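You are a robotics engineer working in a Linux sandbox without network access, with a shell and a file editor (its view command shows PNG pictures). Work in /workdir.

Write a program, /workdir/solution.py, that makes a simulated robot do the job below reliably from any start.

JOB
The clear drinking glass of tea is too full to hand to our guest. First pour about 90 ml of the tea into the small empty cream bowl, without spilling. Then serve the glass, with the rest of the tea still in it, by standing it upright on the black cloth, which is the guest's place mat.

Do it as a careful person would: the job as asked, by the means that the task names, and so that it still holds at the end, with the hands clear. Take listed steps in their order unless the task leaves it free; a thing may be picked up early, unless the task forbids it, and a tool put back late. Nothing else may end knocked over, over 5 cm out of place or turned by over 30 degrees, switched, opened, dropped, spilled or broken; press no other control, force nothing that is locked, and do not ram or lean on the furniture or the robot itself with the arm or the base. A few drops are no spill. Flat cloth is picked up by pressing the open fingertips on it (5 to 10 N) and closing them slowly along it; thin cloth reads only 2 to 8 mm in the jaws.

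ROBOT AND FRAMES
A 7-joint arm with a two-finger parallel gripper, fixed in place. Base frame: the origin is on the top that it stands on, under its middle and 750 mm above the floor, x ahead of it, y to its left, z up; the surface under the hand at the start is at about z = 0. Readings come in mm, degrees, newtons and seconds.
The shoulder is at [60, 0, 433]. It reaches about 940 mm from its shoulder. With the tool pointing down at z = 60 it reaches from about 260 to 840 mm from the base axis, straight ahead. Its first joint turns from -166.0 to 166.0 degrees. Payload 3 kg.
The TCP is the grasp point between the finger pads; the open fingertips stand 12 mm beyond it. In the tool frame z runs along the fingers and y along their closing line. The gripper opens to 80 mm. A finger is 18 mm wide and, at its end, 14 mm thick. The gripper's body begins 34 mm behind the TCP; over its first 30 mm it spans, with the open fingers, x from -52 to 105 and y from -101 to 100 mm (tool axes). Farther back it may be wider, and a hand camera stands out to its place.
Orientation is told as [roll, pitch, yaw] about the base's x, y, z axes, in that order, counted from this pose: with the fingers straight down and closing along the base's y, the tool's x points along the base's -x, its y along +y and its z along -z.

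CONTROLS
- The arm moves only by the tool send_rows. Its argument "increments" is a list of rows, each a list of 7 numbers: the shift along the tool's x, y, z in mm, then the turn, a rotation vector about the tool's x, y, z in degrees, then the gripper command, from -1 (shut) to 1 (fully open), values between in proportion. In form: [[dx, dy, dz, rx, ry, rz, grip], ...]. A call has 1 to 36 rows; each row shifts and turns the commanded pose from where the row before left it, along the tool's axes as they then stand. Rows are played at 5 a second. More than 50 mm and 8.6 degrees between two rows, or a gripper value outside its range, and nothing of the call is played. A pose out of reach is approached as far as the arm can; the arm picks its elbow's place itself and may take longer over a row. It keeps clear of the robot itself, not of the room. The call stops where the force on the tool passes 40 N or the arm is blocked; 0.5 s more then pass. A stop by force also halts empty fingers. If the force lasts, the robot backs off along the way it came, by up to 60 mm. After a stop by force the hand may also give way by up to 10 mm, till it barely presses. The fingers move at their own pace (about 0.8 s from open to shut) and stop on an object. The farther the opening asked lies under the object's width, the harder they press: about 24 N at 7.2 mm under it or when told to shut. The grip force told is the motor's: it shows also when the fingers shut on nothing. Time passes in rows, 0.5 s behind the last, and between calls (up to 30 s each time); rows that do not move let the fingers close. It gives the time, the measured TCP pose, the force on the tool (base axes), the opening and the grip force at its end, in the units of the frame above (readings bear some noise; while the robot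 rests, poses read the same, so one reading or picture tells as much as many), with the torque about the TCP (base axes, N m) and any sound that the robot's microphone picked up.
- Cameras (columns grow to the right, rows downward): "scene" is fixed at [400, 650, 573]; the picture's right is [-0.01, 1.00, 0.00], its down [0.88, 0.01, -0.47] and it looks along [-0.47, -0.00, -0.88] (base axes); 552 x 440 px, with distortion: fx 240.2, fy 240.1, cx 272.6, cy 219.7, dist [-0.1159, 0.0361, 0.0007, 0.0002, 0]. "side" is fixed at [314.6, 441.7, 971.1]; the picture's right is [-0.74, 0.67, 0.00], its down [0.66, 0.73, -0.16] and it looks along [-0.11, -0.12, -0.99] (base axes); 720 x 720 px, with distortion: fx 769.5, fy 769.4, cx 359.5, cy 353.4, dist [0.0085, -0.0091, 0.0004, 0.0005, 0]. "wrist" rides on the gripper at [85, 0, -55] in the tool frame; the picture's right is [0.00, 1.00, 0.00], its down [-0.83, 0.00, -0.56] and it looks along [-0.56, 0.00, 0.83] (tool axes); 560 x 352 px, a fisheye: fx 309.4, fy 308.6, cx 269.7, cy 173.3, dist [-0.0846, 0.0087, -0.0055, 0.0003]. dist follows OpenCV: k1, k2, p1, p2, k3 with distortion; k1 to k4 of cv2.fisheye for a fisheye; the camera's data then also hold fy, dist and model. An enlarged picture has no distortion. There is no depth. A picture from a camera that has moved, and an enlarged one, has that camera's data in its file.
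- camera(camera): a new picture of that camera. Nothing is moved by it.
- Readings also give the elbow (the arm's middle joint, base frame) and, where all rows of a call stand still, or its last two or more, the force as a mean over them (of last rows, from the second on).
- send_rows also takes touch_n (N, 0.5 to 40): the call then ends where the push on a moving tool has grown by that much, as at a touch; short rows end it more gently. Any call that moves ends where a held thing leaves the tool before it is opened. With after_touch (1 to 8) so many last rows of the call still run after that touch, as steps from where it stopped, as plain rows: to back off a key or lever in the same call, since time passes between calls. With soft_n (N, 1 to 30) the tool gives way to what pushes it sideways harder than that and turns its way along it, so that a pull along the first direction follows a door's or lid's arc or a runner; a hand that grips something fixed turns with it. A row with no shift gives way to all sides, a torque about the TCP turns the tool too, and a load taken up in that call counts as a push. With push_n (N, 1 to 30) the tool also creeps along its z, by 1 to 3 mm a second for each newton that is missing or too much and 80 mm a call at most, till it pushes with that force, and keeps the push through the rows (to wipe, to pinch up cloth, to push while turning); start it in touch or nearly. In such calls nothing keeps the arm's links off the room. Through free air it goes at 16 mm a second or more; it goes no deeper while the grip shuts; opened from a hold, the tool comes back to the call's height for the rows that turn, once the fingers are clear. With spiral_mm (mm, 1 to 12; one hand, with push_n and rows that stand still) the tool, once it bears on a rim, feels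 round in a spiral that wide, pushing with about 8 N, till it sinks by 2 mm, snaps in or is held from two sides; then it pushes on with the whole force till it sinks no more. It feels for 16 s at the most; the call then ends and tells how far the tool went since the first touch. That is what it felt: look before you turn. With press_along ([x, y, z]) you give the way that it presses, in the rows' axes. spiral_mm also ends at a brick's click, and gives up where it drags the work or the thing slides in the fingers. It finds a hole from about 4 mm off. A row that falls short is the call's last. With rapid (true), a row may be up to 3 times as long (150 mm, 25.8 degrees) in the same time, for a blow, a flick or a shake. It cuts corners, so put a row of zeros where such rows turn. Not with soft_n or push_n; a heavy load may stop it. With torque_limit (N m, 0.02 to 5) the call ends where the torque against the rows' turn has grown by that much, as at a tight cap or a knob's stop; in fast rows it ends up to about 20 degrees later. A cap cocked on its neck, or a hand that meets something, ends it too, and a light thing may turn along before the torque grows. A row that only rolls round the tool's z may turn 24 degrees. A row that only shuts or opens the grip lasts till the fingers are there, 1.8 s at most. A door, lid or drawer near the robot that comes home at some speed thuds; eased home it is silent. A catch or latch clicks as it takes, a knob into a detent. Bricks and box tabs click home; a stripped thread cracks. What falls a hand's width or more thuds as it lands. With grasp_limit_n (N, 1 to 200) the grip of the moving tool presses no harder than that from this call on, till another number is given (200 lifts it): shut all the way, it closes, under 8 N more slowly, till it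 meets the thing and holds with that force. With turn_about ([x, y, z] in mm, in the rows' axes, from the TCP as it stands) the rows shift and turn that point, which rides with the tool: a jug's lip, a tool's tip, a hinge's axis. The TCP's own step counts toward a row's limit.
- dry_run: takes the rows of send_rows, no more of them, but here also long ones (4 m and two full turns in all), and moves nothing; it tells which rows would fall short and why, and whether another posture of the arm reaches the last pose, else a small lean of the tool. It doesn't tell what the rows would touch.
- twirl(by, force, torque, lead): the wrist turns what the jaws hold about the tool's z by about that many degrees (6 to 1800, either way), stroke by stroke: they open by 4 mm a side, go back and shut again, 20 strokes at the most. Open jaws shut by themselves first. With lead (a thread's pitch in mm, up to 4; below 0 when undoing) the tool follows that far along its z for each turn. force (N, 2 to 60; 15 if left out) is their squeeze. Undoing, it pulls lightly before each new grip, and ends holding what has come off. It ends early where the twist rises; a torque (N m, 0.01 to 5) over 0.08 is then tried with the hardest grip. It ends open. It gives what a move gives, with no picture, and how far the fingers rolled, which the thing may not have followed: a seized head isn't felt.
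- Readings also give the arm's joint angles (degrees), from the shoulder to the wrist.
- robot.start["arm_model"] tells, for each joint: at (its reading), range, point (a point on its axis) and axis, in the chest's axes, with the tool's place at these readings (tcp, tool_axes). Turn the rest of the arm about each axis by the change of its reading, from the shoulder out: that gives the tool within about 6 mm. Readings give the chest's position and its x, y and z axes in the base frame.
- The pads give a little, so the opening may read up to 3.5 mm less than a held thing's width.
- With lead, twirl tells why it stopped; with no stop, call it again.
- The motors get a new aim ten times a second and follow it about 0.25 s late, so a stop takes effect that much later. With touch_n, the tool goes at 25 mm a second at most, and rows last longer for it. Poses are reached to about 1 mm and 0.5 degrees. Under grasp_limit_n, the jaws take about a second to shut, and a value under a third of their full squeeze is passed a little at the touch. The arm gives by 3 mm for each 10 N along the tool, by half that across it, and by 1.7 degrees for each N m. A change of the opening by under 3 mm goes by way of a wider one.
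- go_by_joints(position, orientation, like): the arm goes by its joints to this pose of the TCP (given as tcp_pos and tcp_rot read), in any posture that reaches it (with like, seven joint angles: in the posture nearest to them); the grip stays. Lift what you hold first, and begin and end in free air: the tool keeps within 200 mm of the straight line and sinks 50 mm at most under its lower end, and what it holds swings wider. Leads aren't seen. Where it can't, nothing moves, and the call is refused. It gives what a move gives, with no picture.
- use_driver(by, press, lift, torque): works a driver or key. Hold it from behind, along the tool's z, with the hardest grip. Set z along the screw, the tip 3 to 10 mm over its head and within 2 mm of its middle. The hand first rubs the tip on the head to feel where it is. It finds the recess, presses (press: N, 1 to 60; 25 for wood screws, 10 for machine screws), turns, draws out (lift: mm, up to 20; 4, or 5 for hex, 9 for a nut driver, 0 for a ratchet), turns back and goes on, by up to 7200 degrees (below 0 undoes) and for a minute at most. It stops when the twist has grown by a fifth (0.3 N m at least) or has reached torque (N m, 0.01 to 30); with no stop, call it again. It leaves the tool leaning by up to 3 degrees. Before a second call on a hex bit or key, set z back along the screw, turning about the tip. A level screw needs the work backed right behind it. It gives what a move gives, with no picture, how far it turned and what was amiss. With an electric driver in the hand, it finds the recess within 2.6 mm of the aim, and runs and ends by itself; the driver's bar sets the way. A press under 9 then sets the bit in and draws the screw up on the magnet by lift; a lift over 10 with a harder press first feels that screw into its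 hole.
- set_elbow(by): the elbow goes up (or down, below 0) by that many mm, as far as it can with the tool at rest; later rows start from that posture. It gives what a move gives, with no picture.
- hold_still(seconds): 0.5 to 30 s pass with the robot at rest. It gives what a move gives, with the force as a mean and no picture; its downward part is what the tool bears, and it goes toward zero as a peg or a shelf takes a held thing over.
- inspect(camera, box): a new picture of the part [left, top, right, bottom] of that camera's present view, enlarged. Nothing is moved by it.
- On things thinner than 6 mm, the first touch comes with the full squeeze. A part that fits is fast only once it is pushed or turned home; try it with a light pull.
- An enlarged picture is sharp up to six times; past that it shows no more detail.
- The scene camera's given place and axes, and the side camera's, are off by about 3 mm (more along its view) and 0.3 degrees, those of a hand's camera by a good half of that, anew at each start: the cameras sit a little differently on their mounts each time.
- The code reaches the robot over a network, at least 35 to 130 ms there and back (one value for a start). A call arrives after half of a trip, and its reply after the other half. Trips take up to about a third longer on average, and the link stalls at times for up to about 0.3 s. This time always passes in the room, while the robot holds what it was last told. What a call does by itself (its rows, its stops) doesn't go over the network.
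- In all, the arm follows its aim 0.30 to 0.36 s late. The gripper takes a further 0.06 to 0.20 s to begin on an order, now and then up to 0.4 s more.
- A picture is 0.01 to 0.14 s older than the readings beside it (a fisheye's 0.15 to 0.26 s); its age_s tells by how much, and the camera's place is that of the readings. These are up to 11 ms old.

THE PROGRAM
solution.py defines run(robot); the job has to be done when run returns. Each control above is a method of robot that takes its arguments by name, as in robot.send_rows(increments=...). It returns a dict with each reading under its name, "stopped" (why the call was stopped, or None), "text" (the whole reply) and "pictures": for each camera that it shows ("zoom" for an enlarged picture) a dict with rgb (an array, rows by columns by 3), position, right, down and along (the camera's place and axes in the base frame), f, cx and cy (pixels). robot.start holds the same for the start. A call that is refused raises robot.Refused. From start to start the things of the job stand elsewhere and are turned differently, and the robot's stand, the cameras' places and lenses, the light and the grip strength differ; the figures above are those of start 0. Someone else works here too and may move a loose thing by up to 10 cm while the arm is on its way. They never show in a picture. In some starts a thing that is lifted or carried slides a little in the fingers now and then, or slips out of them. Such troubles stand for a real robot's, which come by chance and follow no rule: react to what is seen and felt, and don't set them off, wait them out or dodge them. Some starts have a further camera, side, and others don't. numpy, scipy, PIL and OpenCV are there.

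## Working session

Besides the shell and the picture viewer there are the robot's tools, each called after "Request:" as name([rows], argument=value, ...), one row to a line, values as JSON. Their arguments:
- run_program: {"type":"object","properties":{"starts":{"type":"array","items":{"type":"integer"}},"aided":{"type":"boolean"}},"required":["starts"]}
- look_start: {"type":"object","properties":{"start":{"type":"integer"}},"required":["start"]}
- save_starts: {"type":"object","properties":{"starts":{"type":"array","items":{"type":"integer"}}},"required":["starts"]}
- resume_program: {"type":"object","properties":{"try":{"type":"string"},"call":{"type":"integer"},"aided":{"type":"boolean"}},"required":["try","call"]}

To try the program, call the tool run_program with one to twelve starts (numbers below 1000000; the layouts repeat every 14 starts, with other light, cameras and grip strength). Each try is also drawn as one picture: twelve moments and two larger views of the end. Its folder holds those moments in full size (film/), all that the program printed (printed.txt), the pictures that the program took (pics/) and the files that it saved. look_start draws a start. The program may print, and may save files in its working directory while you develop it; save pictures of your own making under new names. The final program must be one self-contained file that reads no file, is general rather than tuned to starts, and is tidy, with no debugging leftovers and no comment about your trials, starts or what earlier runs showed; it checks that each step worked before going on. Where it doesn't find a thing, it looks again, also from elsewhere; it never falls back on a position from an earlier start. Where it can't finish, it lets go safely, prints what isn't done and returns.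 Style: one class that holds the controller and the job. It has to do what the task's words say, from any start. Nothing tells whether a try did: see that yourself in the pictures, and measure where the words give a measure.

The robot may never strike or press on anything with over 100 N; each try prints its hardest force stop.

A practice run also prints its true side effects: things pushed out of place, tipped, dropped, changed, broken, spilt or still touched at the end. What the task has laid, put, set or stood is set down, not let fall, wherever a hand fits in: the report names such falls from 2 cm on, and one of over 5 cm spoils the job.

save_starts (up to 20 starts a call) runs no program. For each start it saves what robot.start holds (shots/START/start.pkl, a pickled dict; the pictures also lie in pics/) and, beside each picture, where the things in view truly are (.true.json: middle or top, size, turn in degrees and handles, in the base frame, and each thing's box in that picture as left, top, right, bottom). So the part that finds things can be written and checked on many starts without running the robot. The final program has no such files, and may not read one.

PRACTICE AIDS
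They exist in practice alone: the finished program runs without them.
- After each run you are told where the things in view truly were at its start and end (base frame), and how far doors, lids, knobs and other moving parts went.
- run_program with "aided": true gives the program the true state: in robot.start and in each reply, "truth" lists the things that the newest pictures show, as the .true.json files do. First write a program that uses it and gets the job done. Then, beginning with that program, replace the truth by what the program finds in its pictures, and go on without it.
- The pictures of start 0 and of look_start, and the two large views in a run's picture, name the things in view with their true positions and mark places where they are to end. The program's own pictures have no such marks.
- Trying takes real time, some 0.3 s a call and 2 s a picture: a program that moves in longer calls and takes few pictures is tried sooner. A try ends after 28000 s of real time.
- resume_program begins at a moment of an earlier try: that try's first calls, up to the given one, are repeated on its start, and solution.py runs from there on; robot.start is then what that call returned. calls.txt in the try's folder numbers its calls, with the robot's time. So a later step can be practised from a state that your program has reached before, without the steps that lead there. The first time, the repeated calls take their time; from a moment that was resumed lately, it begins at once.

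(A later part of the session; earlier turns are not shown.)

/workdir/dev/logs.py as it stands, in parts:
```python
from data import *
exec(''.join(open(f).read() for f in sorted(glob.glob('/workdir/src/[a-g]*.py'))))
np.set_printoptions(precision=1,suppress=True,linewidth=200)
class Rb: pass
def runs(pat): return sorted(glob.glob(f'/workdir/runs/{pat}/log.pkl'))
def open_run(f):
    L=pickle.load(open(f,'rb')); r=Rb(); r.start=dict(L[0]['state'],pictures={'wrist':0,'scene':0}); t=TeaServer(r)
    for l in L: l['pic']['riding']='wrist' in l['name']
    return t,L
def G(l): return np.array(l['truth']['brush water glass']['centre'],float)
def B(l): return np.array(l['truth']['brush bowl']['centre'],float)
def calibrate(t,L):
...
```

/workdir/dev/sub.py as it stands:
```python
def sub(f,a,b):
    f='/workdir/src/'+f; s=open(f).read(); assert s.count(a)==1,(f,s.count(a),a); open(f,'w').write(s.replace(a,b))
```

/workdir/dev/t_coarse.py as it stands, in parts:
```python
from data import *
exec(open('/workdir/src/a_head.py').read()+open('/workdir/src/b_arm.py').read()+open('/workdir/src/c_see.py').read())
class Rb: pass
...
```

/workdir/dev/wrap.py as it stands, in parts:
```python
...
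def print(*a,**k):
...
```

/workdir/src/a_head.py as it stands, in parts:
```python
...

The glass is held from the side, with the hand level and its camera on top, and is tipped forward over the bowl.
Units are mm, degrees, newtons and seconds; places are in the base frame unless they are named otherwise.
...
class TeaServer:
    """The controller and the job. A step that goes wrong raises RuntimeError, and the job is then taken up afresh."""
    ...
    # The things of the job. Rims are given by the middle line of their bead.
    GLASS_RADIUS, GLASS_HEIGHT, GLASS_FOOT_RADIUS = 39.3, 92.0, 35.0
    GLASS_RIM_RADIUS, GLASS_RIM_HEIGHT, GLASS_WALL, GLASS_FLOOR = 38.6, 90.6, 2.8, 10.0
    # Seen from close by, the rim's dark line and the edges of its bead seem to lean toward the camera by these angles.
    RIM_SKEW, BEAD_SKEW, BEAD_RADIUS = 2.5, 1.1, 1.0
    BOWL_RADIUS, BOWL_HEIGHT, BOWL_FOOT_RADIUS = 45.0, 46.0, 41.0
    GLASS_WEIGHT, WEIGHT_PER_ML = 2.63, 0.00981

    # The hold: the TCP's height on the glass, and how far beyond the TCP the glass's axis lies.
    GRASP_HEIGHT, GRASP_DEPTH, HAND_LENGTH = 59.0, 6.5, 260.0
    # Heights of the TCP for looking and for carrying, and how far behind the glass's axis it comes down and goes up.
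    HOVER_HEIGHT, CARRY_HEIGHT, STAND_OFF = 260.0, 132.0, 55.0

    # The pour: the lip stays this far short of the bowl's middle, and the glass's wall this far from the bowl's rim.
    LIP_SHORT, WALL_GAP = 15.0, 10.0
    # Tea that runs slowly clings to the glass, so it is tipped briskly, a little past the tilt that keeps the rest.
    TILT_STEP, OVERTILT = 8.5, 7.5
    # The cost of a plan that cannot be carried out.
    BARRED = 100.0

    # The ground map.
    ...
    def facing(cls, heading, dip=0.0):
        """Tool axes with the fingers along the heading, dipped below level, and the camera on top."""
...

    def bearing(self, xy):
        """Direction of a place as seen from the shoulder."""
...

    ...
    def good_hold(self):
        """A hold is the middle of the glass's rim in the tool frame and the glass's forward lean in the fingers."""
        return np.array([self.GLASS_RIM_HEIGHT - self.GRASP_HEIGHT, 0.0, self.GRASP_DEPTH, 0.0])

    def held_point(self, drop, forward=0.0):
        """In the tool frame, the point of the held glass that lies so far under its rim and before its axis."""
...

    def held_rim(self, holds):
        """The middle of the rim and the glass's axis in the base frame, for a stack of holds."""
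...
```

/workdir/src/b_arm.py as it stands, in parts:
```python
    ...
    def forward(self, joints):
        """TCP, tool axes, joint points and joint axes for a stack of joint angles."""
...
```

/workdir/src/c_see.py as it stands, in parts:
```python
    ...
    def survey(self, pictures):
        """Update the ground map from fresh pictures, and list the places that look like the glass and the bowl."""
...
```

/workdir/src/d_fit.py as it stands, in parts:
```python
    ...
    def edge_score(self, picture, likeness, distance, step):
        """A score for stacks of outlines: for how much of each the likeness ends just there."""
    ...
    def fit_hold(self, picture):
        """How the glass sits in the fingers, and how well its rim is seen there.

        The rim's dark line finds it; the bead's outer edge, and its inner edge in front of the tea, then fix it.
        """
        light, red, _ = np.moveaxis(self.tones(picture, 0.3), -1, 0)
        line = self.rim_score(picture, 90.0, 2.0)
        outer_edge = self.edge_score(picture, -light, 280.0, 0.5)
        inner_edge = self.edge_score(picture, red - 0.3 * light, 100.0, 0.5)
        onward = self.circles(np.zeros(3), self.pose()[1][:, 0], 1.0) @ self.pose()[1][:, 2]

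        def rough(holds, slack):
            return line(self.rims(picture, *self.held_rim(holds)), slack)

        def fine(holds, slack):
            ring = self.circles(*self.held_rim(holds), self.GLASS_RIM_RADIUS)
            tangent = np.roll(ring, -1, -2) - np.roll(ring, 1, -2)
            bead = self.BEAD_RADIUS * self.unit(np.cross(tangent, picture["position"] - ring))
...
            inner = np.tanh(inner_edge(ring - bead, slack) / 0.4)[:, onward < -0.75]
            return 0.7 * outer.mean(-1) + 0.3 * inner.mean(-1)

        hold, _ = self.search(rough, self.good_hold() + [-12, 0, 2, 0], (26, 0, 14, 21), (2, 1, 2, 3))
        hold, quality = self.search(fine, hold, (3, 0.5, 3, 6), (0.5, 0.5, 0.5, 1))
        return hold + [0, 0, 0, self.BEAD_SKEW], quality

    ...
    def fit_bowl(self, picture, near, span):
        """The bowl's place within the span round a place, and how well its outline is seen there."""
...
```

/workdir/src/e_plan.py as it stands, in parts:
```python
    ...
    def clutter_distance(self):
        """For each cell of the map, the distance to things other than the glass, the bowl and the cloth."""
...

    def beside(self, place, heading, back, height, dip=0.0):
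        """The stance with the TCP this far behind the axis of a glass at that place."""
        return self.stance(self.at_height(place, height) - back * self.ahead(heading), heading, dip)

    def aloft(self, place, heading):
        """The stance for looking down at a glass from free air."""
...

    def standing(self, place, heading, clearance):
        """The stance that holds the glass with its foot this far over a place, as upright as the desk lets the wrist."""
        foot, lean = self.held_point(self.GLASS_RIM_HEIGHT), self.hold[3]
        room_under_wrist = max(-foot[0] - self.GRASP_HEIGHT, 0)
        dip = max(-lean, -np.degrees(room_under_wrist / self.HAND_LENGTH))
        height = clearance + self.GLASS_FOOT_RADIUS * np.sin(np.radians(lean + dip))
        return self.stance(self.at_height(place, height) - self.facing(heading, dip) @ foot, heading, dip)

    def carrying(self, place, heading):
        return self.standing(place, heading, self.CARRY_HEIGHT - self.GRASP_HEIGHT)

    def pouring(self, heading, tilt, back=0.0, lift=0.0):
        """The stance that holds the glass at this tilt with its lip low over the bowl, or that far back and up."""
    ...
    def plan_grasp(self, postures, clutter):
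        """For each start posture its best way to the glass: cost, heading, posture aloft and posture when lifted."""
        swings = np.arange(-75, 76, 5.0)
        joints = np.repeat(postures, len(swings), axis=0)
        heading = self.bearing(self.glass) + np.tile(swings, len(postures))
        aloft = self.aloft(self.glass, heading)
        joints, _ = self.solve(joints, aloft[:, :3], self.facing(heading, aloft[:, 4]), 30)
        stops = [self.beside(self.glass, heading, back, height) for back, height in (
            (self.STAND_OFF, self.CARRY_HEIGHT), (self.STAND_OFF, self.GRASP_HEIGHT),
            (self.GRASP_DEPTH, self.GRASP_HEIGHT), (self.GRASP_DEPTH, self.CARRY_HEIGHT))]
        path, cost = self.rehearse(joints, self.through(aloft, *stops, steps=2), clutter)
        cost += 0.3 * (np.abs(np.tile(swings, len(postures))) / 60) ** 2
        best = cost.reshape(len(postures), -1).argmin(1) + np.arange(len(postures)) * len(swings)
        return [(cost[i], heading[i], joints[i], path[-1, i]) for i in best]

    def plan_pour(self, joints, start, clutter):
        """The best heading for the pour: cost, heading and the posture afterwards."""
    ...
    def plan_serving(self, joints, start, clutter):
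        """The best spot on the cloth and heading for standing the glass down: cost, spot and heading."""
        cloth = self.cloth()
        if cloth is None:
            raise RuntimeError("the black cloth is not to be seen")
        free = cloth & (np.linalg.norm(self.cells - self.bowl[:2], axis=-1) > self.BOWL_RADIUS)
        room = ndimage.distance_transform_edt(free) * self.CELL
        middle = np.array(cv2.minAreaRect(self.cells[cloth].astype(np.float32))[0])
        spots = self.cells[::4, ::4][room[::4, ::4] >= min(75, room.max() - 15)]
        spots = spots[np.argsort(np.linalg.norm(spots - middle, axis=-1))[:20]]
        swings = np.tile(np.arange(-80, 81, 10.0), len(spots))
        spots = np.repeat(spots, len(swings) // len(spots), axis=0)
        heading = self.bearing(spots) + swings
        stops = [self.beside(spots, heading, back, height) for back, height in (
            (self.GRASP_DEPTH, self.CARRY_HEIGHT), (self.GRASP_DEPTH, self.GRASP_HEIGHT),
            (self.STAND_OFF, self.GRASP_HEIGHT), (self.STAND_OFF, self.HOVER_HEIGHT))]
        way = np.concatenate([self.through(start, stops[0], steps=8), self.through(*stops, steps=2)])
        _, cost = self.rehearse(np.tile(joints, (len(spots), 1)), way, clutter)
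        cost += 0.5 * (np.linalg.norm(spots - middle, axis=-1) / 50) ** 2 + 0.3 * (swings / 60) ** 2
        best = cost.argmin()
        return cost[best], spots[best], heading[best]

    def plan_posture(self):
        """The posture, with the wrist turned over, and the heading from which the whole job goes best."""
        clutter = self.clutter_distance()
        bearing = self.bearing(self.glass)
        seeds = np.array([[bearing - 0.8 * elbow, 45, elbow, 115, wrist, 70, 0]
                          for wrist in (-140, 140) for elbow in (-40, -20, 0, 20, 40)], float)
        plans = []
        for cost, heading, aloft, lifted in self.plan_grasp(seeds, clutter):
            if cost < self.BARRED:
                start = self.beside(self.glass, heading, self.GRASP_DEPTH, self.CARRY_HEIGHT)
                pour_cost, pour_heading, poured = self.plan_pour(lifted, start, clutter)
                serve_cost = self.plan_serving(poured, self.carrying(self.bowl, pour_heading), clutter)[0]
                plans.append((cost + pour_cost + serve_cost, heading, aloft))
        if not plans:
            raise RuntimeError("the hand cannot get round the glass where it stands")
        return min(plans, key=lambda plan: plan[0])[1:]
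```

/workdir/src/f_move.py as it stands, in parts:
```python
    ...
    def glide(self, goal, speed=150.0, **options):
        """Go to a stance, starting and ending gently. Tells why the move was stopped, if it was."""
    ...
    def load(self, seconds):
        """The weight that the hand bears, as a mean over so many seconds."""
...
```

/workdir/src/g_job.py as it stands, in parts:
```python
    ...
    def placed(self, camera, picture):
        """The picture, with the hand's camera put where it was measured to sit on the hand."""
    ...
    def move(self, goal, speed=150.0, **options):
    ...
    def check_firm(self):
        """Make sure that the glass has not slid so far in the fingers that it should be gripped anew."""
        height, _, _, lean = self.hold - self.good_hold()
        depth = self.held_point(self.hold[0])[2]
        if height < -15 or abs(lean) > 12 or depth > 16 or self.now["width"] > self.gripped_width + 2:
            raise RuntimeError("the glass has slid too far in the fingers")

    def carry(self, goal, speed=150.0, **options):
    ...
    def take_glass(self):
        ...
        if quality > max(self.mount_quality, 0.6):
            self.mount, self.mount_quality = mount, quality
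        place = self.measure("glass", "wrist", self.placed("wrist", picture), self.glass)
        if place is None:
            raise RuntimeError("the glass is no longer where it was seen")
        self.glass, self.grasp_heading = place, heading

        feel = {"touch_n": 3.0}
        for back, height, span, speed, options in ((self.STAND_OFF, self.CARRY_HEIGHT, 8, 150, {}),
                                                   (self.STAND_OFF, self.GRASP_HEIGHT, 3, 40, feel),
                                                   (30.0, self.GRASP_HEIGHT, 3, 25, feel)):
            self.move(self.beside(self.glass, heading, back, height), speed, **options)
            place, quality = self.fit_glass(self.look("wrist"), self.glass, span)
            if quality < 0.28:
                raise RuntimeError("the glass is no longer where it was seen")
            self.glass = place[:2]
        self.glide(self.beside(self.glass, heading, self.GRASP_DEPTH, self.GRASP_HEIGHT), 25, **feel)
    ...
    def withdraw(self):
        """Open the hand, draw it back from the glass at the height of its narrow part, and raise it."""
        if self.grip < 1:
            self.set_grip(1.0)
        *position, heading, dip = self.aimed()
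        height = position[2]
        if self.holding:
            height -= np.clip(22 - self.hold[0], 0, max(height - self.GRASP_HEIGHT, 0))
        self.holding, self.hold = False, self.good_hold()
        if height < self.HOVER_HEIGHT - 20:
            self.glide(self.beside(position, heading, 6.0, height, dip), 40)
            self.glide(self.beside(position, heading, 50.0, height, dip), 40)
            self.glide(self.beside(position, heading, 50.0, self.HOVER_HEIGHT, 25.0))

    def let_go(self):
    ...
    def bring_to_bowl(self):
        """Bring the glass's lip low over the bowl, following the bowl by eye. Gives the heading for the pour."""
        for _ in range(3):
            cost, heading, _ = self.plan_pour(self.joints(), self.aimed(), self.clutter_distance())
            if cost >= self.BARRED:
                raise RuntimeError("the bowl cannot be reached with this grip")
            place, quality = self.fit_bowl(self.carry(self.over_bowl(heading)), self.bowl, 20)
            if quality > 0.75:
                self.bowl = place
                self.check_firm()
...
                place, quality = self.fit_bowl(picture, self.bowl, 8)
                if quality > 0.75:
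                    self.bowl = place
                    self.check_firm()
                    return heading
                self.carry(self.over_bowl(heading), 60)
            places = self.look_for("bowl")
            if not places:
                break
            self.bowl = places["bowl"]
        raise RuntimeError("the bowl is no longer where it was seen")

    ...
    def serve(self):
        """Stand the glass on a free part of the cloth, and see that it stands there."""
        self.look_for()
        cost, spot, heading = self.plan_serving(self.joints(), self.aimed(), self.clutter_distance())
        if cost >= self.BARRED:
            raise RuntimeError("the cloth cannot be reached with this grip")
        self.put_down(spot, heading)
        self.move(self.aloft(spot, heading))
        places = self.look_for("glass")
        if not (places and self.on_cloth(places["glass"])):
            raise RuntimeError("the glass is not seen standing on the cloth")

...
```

View /workdir/dev/m.png

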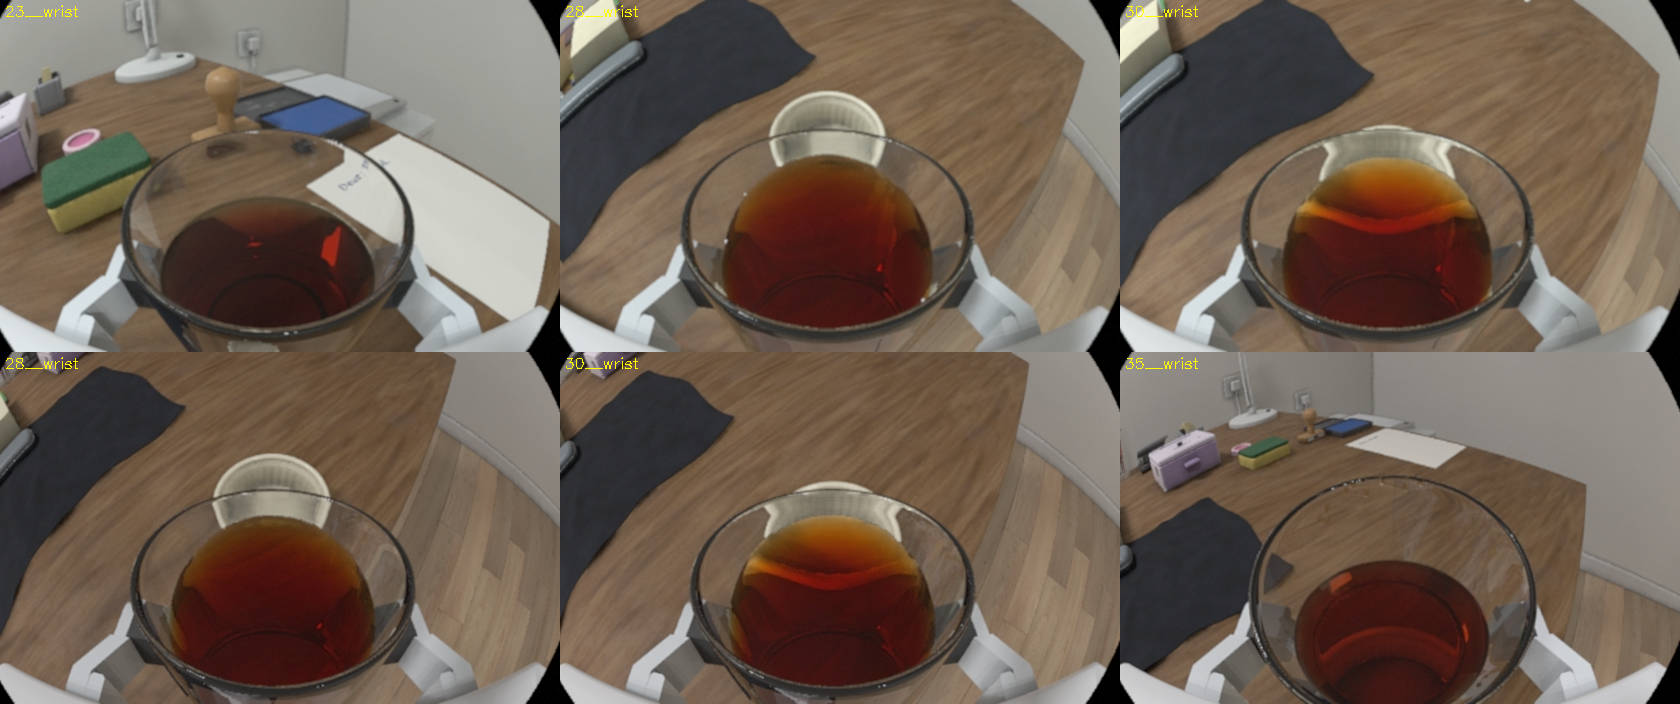

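```bash
cd /workdir && cp -r src src_v1 && cd dev && python - <<'E'
from sub import sub
sub('a_head.py','''    # The hold: the TCP's height on the glass, and how far beyond the TCP the glass's axis lies.
    GRASP_HEIGHT, GRASP_DEPTH, HAND_LENGTH = 59.0, 6.5, 260.0
    # Heights of the TCP for looking and for carrying, and how far behind the glass's axis it comes down and goes up.
    HOVER_HEIGHT, CARRY_HEIGHT, STAND_OFF = 260.0, 132.0, 55.0
''','''    # The hold: the TCP's height on the glass, how far beyond the TCP the glass's axis lies, and the hand's dip.
    # It is low and deep, with the palm against the glass, so that the glass does not swing in the fingers when tipped.
    GRASP_HEIGHT, GRASP_DEPTH, GRASP_DIP = 47.0, 6.5, 14.0
    # Heights of the TCP for looking from afar and from close by, and how far behind the glass it comes down.
    HOVER_HEIGHT, PEEK_HEIGHT, STAND_OFF = 260.0, 140.0, 55.0
    # How high over the desk the glass's foot is carried.
    CLEARANCE = 70.0
''')
sub('a_head.py',"with the hand level and its camera on top","with the hand nearly level and its camera on top")
sub('a_head.py','''        return np.array([self.GLASS_RIM_HEIGHT - self.GRASP_HEIGHT, 0.0, self.GRASP_DEPTH, 0.0])
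''','''        rim = np.array([self.GRASP_DEPTH, 0.0, self.GLASS_RIM_HEIGHT - self.GRASP_HEIGHT])
        return np.append(rim @ self.facing(0.0, self.GRASP_DIP), -self.GRASP_DIP)

    def slide(self):
        """How far the glass has slid down and outward in the fingers, and by what angle it has swung forward."""
        outward, _, up = self.facing(0.0, -self.hold[3]) @ self.hold[:3]
        return self.GLASS_RIM_HEIGHT - self.GRASP_HEIGHT - up, outward - self.GRASP_DEPTH, self.hold[3] + self.GRASP_DIP
''')
sub('e_plan.py','''    def beside(self, place, heading, back, height, dip=0.0):''','''    def beside(self, place, heading, back, height, dip=GRASP_DIP):''')
sub('e_plan.py','''        room_under_wrist = max(-foot[0] - self.GRASP_HEIGHT, 0)
        dip = max(-lean, -np.degrees(room_under_wrist / self.HAND_LENGTH))
''','''        dip = max(-lean, self.GRASP_DIP - 2 - np.clip(self.slide()[0], 0, 10))
''')
sub('e_plan.py',"as upright as the desk lets the wrist","as upright as the desk lets the hand")
sub('e_plan.py',"self.standing(place, heading, self.CARRY_HEIGHT - self.GRASP_HEIGHT)","self.standing(place, heading, self.CLEARANCE)")
sub('e_plan.py','''            (self.STAND_OFF, self.CARRY_HEIGHT), (self.STAND_OFF, self.GRASP_HEIGHT),
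            (self.GRASP_DEPTH, self.GRASP_HEIGHT), (self.GRASP_DEPTH, self.CARRY_HEIGHT))]
''','''            (self.STAND_OFF, self.PEEK_HEIGHT), (self.STAND_OFF, self.GRASP_HEIGHT),
            (self.GRASP_DEPTH, self.GRASP_HEIGHT), (self.GRASP_DEPTH, self.GRASP_HEIGHT + self.CLEARANCE))]
''')
sub('e_plan.py','''        stops = [self.beside(spots, heading, back, height) for back, height in (
            (self.GRASP_DEPTH, self.CARRY_HEIGHT), (self.GRASP_DEPTH, self.GRASP_HEIGHT),
            (self.STAND_OFF, self.GRASP_HEIGHT), (self.STAND_OFF, self.HOVER_HEIGHT))]
''','''        stops = [self.carrying(spots, heading), self.standing(spots, heading, 0.0),
                 self.beside(spots, heading, self.STAND_OFF, self.GRASP_HEIGHT), self.aloft(spots, heading)]
''')
sub('e_plan.py','''                start = self.beside(self.glass, heading, self.GRASP_DEPTH, self.CARRY_HEIGHT)
                pour_cost, pour_heading, poured = self.plan_pour(lifted, start, clutter)
''','''                pour_cost, pour_heading, poured = self.plan_pour(lifted, self.carrying(self.glass, heading), clutter)
''')
sub('g_job.py','''        height, _, _, lean = self.hold - self.good_hold()
        depth = self.held_point(self.hold[0])[2]
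        if height < -15 or abs(lean) > 12 or depth > 16 or self.now["width"] > self.gripped_width + 2:''','''        down, outward, swing = self.slide()
        if down > 20 or outward > 10 or abs(swing) > 14 or self.now["width"] > self.gripped_width + 2.5:''')
sub('g_job.py',"((self.STAND_OFF, self.CARRY_HEIGHT, 8, 150, {}),","((self.STAND_OFF, self.PEEK_HEIGHT, 8, 150, {}),")
sub('g_job.py','''            height -= np.clip(22 - self.hold[0], 0, max(height - self.GRASP_HEIGHT, 0))
''','''            height = min(height, max(self.held_rim(self.hold)[0][2] - 25, self.GRASP_HEIGHT))
''')
sub('g_job.py','''            self.glide(self.beside(position, heading, 50.0, self.HOVER_HEIGHT, 25.0))
''','''            self.glide(self.aloft(position, heading))
''')
sub('g_job.py','''        self.move(self.aloft(spot, heading))
''','')
sub('g_job.py','''                picture = self.carry(self.pouring(heading, self.look_tilt), 60)
                place, quality = self.fit_bowl(picture, self.bowl, 8)
                if quality > 0.75:
                    self.bowl = place
                    self.check_firm()''','''                picture = self.carry(self.pouring(heading, self.look_tilt, back=10), 60)
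                place, quality = self.fit_bowl(picture, self.bowl, 8)
                if quality > 0.55 and np.linalg.norm(place - self.bowl) < 6:
                    self.check_firm()''')
sub('d_fit.py',"self.good_hold() + [-12, 0, 2, 0], (26, 0, 14, 21)","self.good_hold() + [-20, 0, 8, 0], (28, 0, 20, 21)")
s=open('/workdir/src/d_fit.py').read()
s=s.replace('''            outer = np.tanh(outer_edge(ring + bead, slack) / 0.2)[:, onward > -0.6]
            inner = np.tanh(inner_edge(ring - bead, slack) / 0.4)[:, onward < -0.75]
            return 0.7 * outer.mean(-1) + 0.3 * inner.mean(-1)
''','''            return np.tanh(outer_edge(ring + bead, slack) / 0.2)[:, onward > -0.6].mean(-1)
''').replace('''        inner_edge = self.edge_score(picture, red - 0.3 * light, 100.0, 0.5)
''','')
open('/workdir/src/d_fit.py','w').write(s)
E
cat > t_plan3.py <<'E'
from logs import *
import time
for s in map(int,sys.argv[1:]):
    d,th=load(s); r=Rb(); r.start=d; t=TeaServer(r)
    t.survey({k:t.placed(k,v) for k,v in d['pictures'].items()})
    # fill what the start pose hides from the truth
    t.glass=np.array(th['brush water glass']['centre'][:2],float); t.bowl=np.array(th['brush bowl']['centre'][:2],float)
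    t.ground[t.ground==t.UNSEEN]=t.WOOD
    t0=time.time(); h,q=t.plan_posture(); cl=t.clutter_distance(); dt=time.time()-t0
    c,h,a,l=t.plan_grasp(q[None],cl)[0]; c2,h2,p=t.plan_pour(l,t.carrying(t.glass,h),cl); c3,sp,h3=t.plan_serving(p,t.carrying(t.bowl,h2),cl)
    print(s,f'{dt:.0f}s grasp {c:.1f} {h-t.bearing(t.glass):.0f} pour {c2:.1f} {h2-t.bearing(t.bowl):.0f} serve {c3:.1f} {h3-t.bearing(sp):.0f} off {np.linalg.norm(sp-np.array(th["work cloth"]["centre"][:2])):.0f}',q.round(),flush=True)
print(t.good_hold(),t.slide())
E
(python t_plan3.py 0 1 2 3 4 5 6 > p1.txt 2>&1 &) ; python t_plan3.py 7 8 9 10 11 12 13 > p2.txt 2>&1; sleep 5; cat p1.txt p2.txt
```

```text
0 21s grasp 0.3 60 pour 0.1 30 serve 0.2 40 off 9 [ 22.  31.  23. 116.  69.  59.  42.]
1 24s grasp 0.0 20 pour 0.4 70 serve 2.1 80 off 66 [ 67.  26.  -3. 119. 135.  36.  28.]
2 23s grasp 0.3 55 pour 0.2 20 serve 0.2 40 off 19 [ 38.  36.   5. 104.  80.  61.  45.]
3 27s grasp 0.0 -20 pour 0.4 -65 serve 1.1 80 off 61 [  93.   22.  -17.  125. -136.   34.  -19.]
4 20s grasp 0.1 30 pour 0.1 30 serve 1.7 50 off 79 [ 28.  28.  34. 121. 113.  33.  26.]
5 20s grasp 0.1 35 pour 0.3 55 serve 0.3 40 off 35 [ 79.  36. -26. 108. 114.  55.  46.]
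6 25s grasp 0.0 15 pour 0.1 30 serve 0.4 50 off 41 [ 35.  35.  33. 109. 147.  21.   5.]
[ 43.9   0.   -4.2 -14. ] (np.float64(0.0), np.float64(-8.881784197001252e-16), np.float64(0.0))
7 22s grasp 0.2 45 pour 0.1 30 serve 0.5 40 off 44 [ 24.  29.  28. 119.  87.  45.  38.]
8 21s grasp 0.0 20 pour 0.3 25 serve 0.2 40 off 9 [ 27.  25.  37. 127. 137.  30.  11.]
9 24s grasp 0.1 25 pour 0.2 45 serve 0.3 50 off 22 [ 90.  28. -23. 120. 128.  46.  37.]
10 21s grasp 0.1 25 pour 0.2 45 serve 0.3 50 off 22 [ 92.  25. -24. 124. 128.  47.  36.]
11 23s grasp 0.1 35 pour 0.1 40 serve 0.2 50 off 23 [ 91.  40. -41. 111. 120.  63.  49.]
12 29s grasp 1.7 20 pour 0.3 55 serve 0.3 50 off 22 [ 85.  38. -21. 103. 132.  37.  43.]
13 15s grasp 3.3 20 pour 0.1 35 serve 0.2 50 off 20 [-16.  38. -21. 103. 132.  37.  43.]
[ 43.9   0.   -4.2 -14. ] (np.float64(0.0), np.float64(-8.881784197001252e-16), np.float64(0.0))
```

```bash
cd /workdir; ls; ls dev src; wc -l src/*.py; cat src/a_head.py src/b_arm.py
```

```text
dev
pics
runs
shots
solution.py
src
src_v1
start0
dev:
build.sh
col.py
ctl.py
data.py
holds.pkl
job1.py
lg.py
lib.py
logrobot.py
logs.py
m.png
m0.png
m1.png
mont.py
p1.txt
p2.py
p2.txt
p3.py
p4.py
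p5.py
plate.py
post.py
prof.py
sm.py
sub.py
summ.py
t_band.py
t_band2.py
t_coarse.py
t_fing.py
t_fit.py
t_fp.py
t_hints.py
t_hold.py
t_hold2.py
t_hold3.py
t_hold4.py
t_hold5.py
t_mount.py
t_neg.py
t_neg2.py
t_plan.py
t_plan2.py
t_plan3.py
wrap.py

src:
a_head.py
b_arm.py
c_see.py
d_fit.py
e_plan.py
f_move.py
g_job.py
  190 src/a_head.py
   53 src/b_arm.py
  169 src/c_see.py
  159 src/d_fit.py
  155 src/e_plan.py
   52 src/f_move.py
  268 src/g_job.py
 1046 total
"""Pour about 90 ml of tea from the glass into the bowl, then stand the glass on the black cloth.

The glass is held from the side, with the hand nearly level and its camera on top, and is tipped forward over the bowl.
Units are mm, degrees, newtons and seconds; places are in the base frame unless they are named otherwise.
"""
import warnings

import cv2
import numpy as np
from scipy import ndimage
from scipy.spatial.transform import Rotation

UP = np.array([0.0, 0.0, 1.0])
TOOL_DOWN = np.diag([-1.0, 1.0, -1.0])


class TeaServer:
    """The controller and the job. A step that goes wrong raises RuntimeError, and the job is then taken up afresh."""

    PORTION, SHORTFALL, TRIES = 90.0, 16.0, 6

    # The things of the job. Rims are given by the middle line of their bead.
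    GLASS_RADIUS, GLASS_HEIGHT, GLASS_FOOT_RADIUS = 39.3, 92.0, 35.0
    GLASS_RIM_RADIUS, GLASS_RIM_HEIGHT, GLASS_WALL, GLASS_FLOOR = 38.6, 90.6, 2.8, 10.0
    # Seen from close by, the rim's dark line and the edges of its bead seem to lean toward the camera by these angles.
    RIM_SKEW, BEAD_SKEW, BEAD_RADIUS = 2.5, 1.1, 1.0
    BOWL_RADIUS, BOWL_HEIGHT, BOWL_FOOT_RADIUS = 45.0, 46.0, 41.0
    GLASS_WEIGHT, WEIGHT_PER_ML = 2.63, 0.00981

    # The hold: the TCP's height on the glass, how far beyond the TCP the glass's axis lies, and the hand's dip.
    # It is low and deep, with the palm against the glass, so that the glass does not swing in the fingers when tipped.
    GRASP_HEIGHT, GRASP_DEPTH, GRASP_DIP = 47.0, 6.5, 14.0
    # Heights of the TCP for looking from afar and from close by, and how far behind the glass it comes down.
    HOVER_HEIGHT, PEEK_HEIGHT, STAND_OFF = 260.0, 140.0, 55.0
    # How high over the desk the glass's foot is carried.
    CLEARANCE = 70.0

    # The pour: the lip stays this far short of the bowl's middle, and the glass's wall this far from the bowl's rim.
    LIP_SHORT, WALL_GAP = 15.0, 10.0
    # Tea that runs slowly clings to the glass, so it is tipped briskly, a little past the tilt that keeps the rest.
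    TILT_STEP, OVERTILT = 8.5, 7.5
    # The cost of a plan that cannot be carried out.
    BARRED = 100.0

    # The ground map.
    CELL, MAP_REACH = 5.0, 1060.0
    UNSEEN, WOOD, CLOTH, THING = 0, 1, 2, 3

    # The edge of a finger's white part as the hand camera sees it, in the tool frame.
    FINGER_OUTLINE = [(9, 39.6, -14.7), (9, 48.0, -6.0), (9, 49.3, -5.3), (9, 49.3, 9.7), (9, 54.6, 9.7),
                      (9, 54.6, -4.8), (9, 56.2, -5.9), (9, 66.7, -21.5), (9, 66.7, -26.0)]
    # The robot's own stand: a plate (lowest and highest corner) and a post (x, y, radius).
    PLATE = np.array([[-195.0, -140.0, 0.0], [158.0, 215.0, 102.0]])
    POST = (-158.0, 162.0, 48.0)

    def __init__(self, robot):
        self.robot = robot
        self.now = robot.start
        self.aim = self.pose()
        self.grip = 1.0
        self.cameras = [name for name in ("side", "scene", "wrist") if name in robot.start["pictures"]]

        model = robot.start["arm_model"]
        chest = np.array(robot.start["chest position"])
        chest_axes = np.array(robot.start["chest axes"])
        self.joint_zero = np.array(model["at"])
        self.joint_range = np.array(model["range"])
        self.joint_points = chest + np.array(model["point"]) @ chest_axes
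        self.joint_axes = self.unit(np.array(model["axis"]) @ chest_axes)
        self.tool_point = chest + np.array(model["tcp"]) @ chest_axes
        self.tool_axes = (np.array(model["tool_axes"]) @ chest_axes).T
        self.shoulder = self.joint_points[0]

        ticks = np.arange(-self.MAP_REACH, self.MAP_REACH + 1, self.CELL)
        self.cells = np.stack(np.meshgrid(ticks, ticks, indexing="ij"), -1) + self.shoulder[:2]
        self.ground = np.full(self.cells.shape[:2], self.UNSEEN)
        self.mount = (robot.start["pictures"]["wrist"]["position"] - self.aim[0]) @ self.aim[1]
        self.mount_quality = 0.0

        self.glass = self.bowl = self.grasp_heading = self.gripped_width = None
        self.holding = False
        self.hold = self.good_hold()
        self.level = self.tea_at_first = None
        self.tipped, self.poured = False, 0.0
        self.look_tilt = 28.0

    # ------------------------------------------------------------------ geometry

    @staticmethod
    def unit(vectors):
        return vectors / np.maximum(np.linalg.norm(vectors, axis=-1, keepdims=True), 1e-9)

    @staticmethod
    def at_height(xy, z):
        xy = np.asarray(xy, float)
        return np.stack(np.broadcast_arrays(xy[..., 0], xy[..., 1], z), -1)

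    @staticmethod
    def ahead(heading):
        angle = np.radians(heading)
        return np.stack([np.cos(angle), np.sin(angle), 0 * angle], -1)

    @classmethod
    def facing(cls, heading, dip=0.0):
        """Tool axes with the fingers along the heading, dipped below level, and the camera on top."""
        heading, dip = np.broadcast_arrays(np.asarray(heading, float), np.radians(dip))
        forward, cos, sin = cls.ahead(heading), np.cos(dip)[..., None], np.sin(dip)[..., None]
        x, z = UP * cos + forward * sin, forward * cos - UP * sin
        return np.stack([x, np.cross(z, x), z], -1)

    def bearing(self, xy):
        """Direction of a place as seen from the shoulder."""
        offset = np.asarray(xy)[..., :2] - self.shoulder[:2]
        return np.degrees(np.arctan2(offset[..., 1], offset[..., 0]))

    @staticmethod
    def stance(position, heading, dip=0.0):
        """A pose without roll as five numbers: the TCP's place, the heading and the dip."""
        position = np.asarray(position, float)
        return np.stack(np.broadcast_arrays(*np.moveaxis(position, -1, 0), heading, dip), -1)

    def between(self, start, end, shares):
        """Stances on the way from start to end, on an arc round the shoulder."""
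        start, end = np.broadcast_arrays(start, end)
        shares = np.reshape(shares, (-1,) + (1,) * (end.ndim - 1))

        def blend(first, last):
            return first + (last - first) * shares

        def blend_angle(first, last):
            return blend(first, first + (last - first + 180) % 360 - 180)

        reach = blend(*(np.linalg.norm(stance[..., :2] - self.shoulder[:2], axis=-1) for stance in (start, end)))
        xy = (self.shoulder + reach[..., None] * self.ahead(blend_angle(self.bearing(start), self.bearing(end))))
        return self.stance(self.at_height(xy, blend(start[..., 2], end[..., 2])),
                           blend_angle(start[..., 3], end[..., 3]), blend(start[..., 4], end[..., 4]))

    def aimed(self):
        """The stance that the arm was last told to take."""
        position, axes = self.aim
        forward = np.cross(UP, axes[:, 1])
        dip = np.arctan2(axes[:, 0] @ forward, axes[:, 0] @ UP)
        return self.stance(position, np.degrees(np.arctan2(forward[1], forward[0])), np.degrees(dip))

    def pose(self):
        turn = Rotation.from_euler("xyz", self.now["tcp_rot"], degrees=True).as_matrix()
        return np.array(self.now["tcp_pos"], float), turn @ TOOL_DOWN

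    def joints(self):
        return np.array(self.now["joint angles"], float)

    def bore(self, height):
        """The glass's inner radius at this height over its foot."""
        flare = (self.GLASS_RADIUS - self.GLASS_FOOT_RADIUS) / self.GLASS_HEIGHT
        return self.GLASS_FOOT_RADIUS - self.GLASS_WALL + flare * height

    def millilitres(self, level):
        """How much tea the upright glass holds at this level."""
        low, high = self.bore(self.GLASS_FLOOR), self.bore(level)
        return np.pi * (level - self.GLASS_FLOOR) * (low ** 2 + low * high + high ** 2) / 3000

    def brim_tilt(self, millilitres):
        """The tilt at which so much tea stands at the glass's lip."""
        heights, tilts = np.arange(self.GLASS_FLOOR + 0.5, self.GLASS_HEIGHT), np.arange(1.0, 90.0)
        edge = self.bore(self.GLASS_HEIGHT) - (self.GLASS_HEIGHT - heights) / np.tan(np.radians(tilts))[:, None]
        edge = np.clip(edge / self.bore(heights), -1, 1)
        kept = (self.bore(heights) ** 2 * (np.arccos(edge) - edge * np.sqrt(1 - edge ** 2))).sum(-1) / 1000
        return np.interp(-millilitres, -kept, tilts)

    def good_hold(self):
        """A hold is the middle of the glass's rim in the tool frame and the glass's forward lean in the fingers."""
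        rim = np.array([self.GRASP_DEPTH, 0.0, self.GLASS_RIM_HEIGHT - self.GRASP_HEIGHT])
        return np.append(rim @ self.facing(0.0, self.GRASP_DIP), -self.GRASP_DIP)

    def slide(self):
        """How far the glass has slid down and outward in the fingers, and by what angle it has swung forward."""
        outward, _, up = self.facing(0.0, -self.hold[3]) @ self.hold[:3]
        return self.GLASS_RIM_HEIGHT - self.GRASP_HEIGHT - up, outward - self.GRASP_DEPTH, self.hold[3] + self.GRASP_DIP

    def held_point(self, drop, forward=0.0):
        """In the tool frame, the point of the held glass that lies so far under its rim and before its axis."""
        cos, sin = np.cos(np.radians(self.hold[3])), np.sin(np.radians(self.hold[3]))
        return self.hold[:3] - drop * np.array([cos, 0, sin]) + forward * np.array([-sin, 0, cos])

    def held_rim(self, holds):
        """The middle of the rim and the glass's axis in the base frame, for a stack of holds."""
        position, axes = self.pose()
        lean = np.radians(holds[..., 3:])
        return position + holds[..., :3] @ axes.T, np.cos(lean) * axes[:, 0] + np.sin(lean) * axes[:, 2]

    # ------------------------------------------------------------------ the arm's model

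    def forward(self, joints):
        """TCP, tool axes, joint points and joint axes for a stack of joint angles."""
        turn = np.broadcast_to(np.eye(3), joints.shape[:-1] + (3, 3))
        shift = np.zeros(joints.shape[:-1] + (3,))
        points, axes = [], []
        for index, (point, axis) in enumerate(zip(self.joint_points, self.joint_axes)):
            points.append(turn @ point + shift)
            axes.append(turn @ axis)
            angle = np.radians(joints[..., index] - self.joint_zero[index])[..., None, None]
            cross = np.cross(np.eye(3), axis)
            turn = turn @ (np.eye(3) + np.sin(angle) * cross + (1 - np.cos(angle)) * (cross @ cross))
            shift = points[-1] - turn @ point
        return turn @ self.tool_point + shift, turn @ self.tool_axes, np.stack(points, -2), np.stack(axes, -2)

    def solve(self, joints, position, axes, rounds):
        """Least joint motion from a stack of postures to a stack of poses, and by how much each pose is missed."""
        lever = 200.0
        low, high = self.joint_range.T
        for remaining in range(rounds, -1, -1):
            tcp, tool, points, joint_axes = self.forward(joints)
            twist = Rotation.from_matrix(axes @ tool.swapaxes(-1, -2)).as_rotvec()
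            error = np.concatenate([position - tcp, twist * lever], -1)
            miss = np.linalg.norm(error, axis=-1)
            if remaining == 0 or miss.max() < 0.2:
                break
            jacobian = np.concatenate([np.cross(joint_axes, tcp[:, None] - points), joint_axes * lever], -1)
            damping = (20 + 5 * miss)[:, None, None] * np.eye(6)
            for _ in range(2):
                gram = jacobian.swapaxes(1, 2) @ jacobian + damping
                step = np.degrees(jacobian @ np.linalg.solve(gram, error[..., None]))[..., 0]
                stuck = ((joints <= low) & (step < 0)) | ((joints >= high) & (step > 0))
                jacobian = jacobian * ~stuck[..., None]
            step *= np.minimum(1, 25 / np.maximum(np.abs(step).max(-1, keepdims=True), 1e-9))
            joints = np.clip(joints + step, low, high)
        return joints, miss

    def balls(self, joints):
        """Centres and radii of balls that cover the forearm, the wrist and the hand."""
        tcp, tool, points, axes = self.forward(joints)
        elbow, wrist = points[..., 3, :], points[..., 4, :]
        forearm, wrist_axis = axes[..., 4, :], axes[..., 5, :]
        balls = [(elbow + axes[..., 3, :] * side, 62) for side in (-50, 50)]
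        balls += [(wrist - forearm * back, 58) for back in (330, 270, 210)]
        balls += [(wrist - forearm * back + wrist_axis * side, 48) for back in (140, 70) for side in (-60, 60)]
        balls += [(wrist + wrist_axis * side, 54) for side in (-70, 0, 70)]
        hand = [(0, 0, z, 48) for z in (-230, -195, -160, -130)] + [(44, 0, -207, 50), (0, -65, -125, 30)]
        hand += [(0, y, z, 30) for y in (-75, -38, 0, 38, 75) for z in (-60, -85)] + [(0, 85, -110, 24)]
        hand += [(-32, 0, -55, 20), (85, 0, -60, 25)] + [(0, y, z, 15) for y in (-52, 52) for z in (-25, 0)]
        balls += [(tcp + tool @ np.array(ball[:3], float), ball[3]) for ball in hand]
        return np.stack([centre for centre, _ in balls], -2), np.array([radius for _, radius in balls], float)
```

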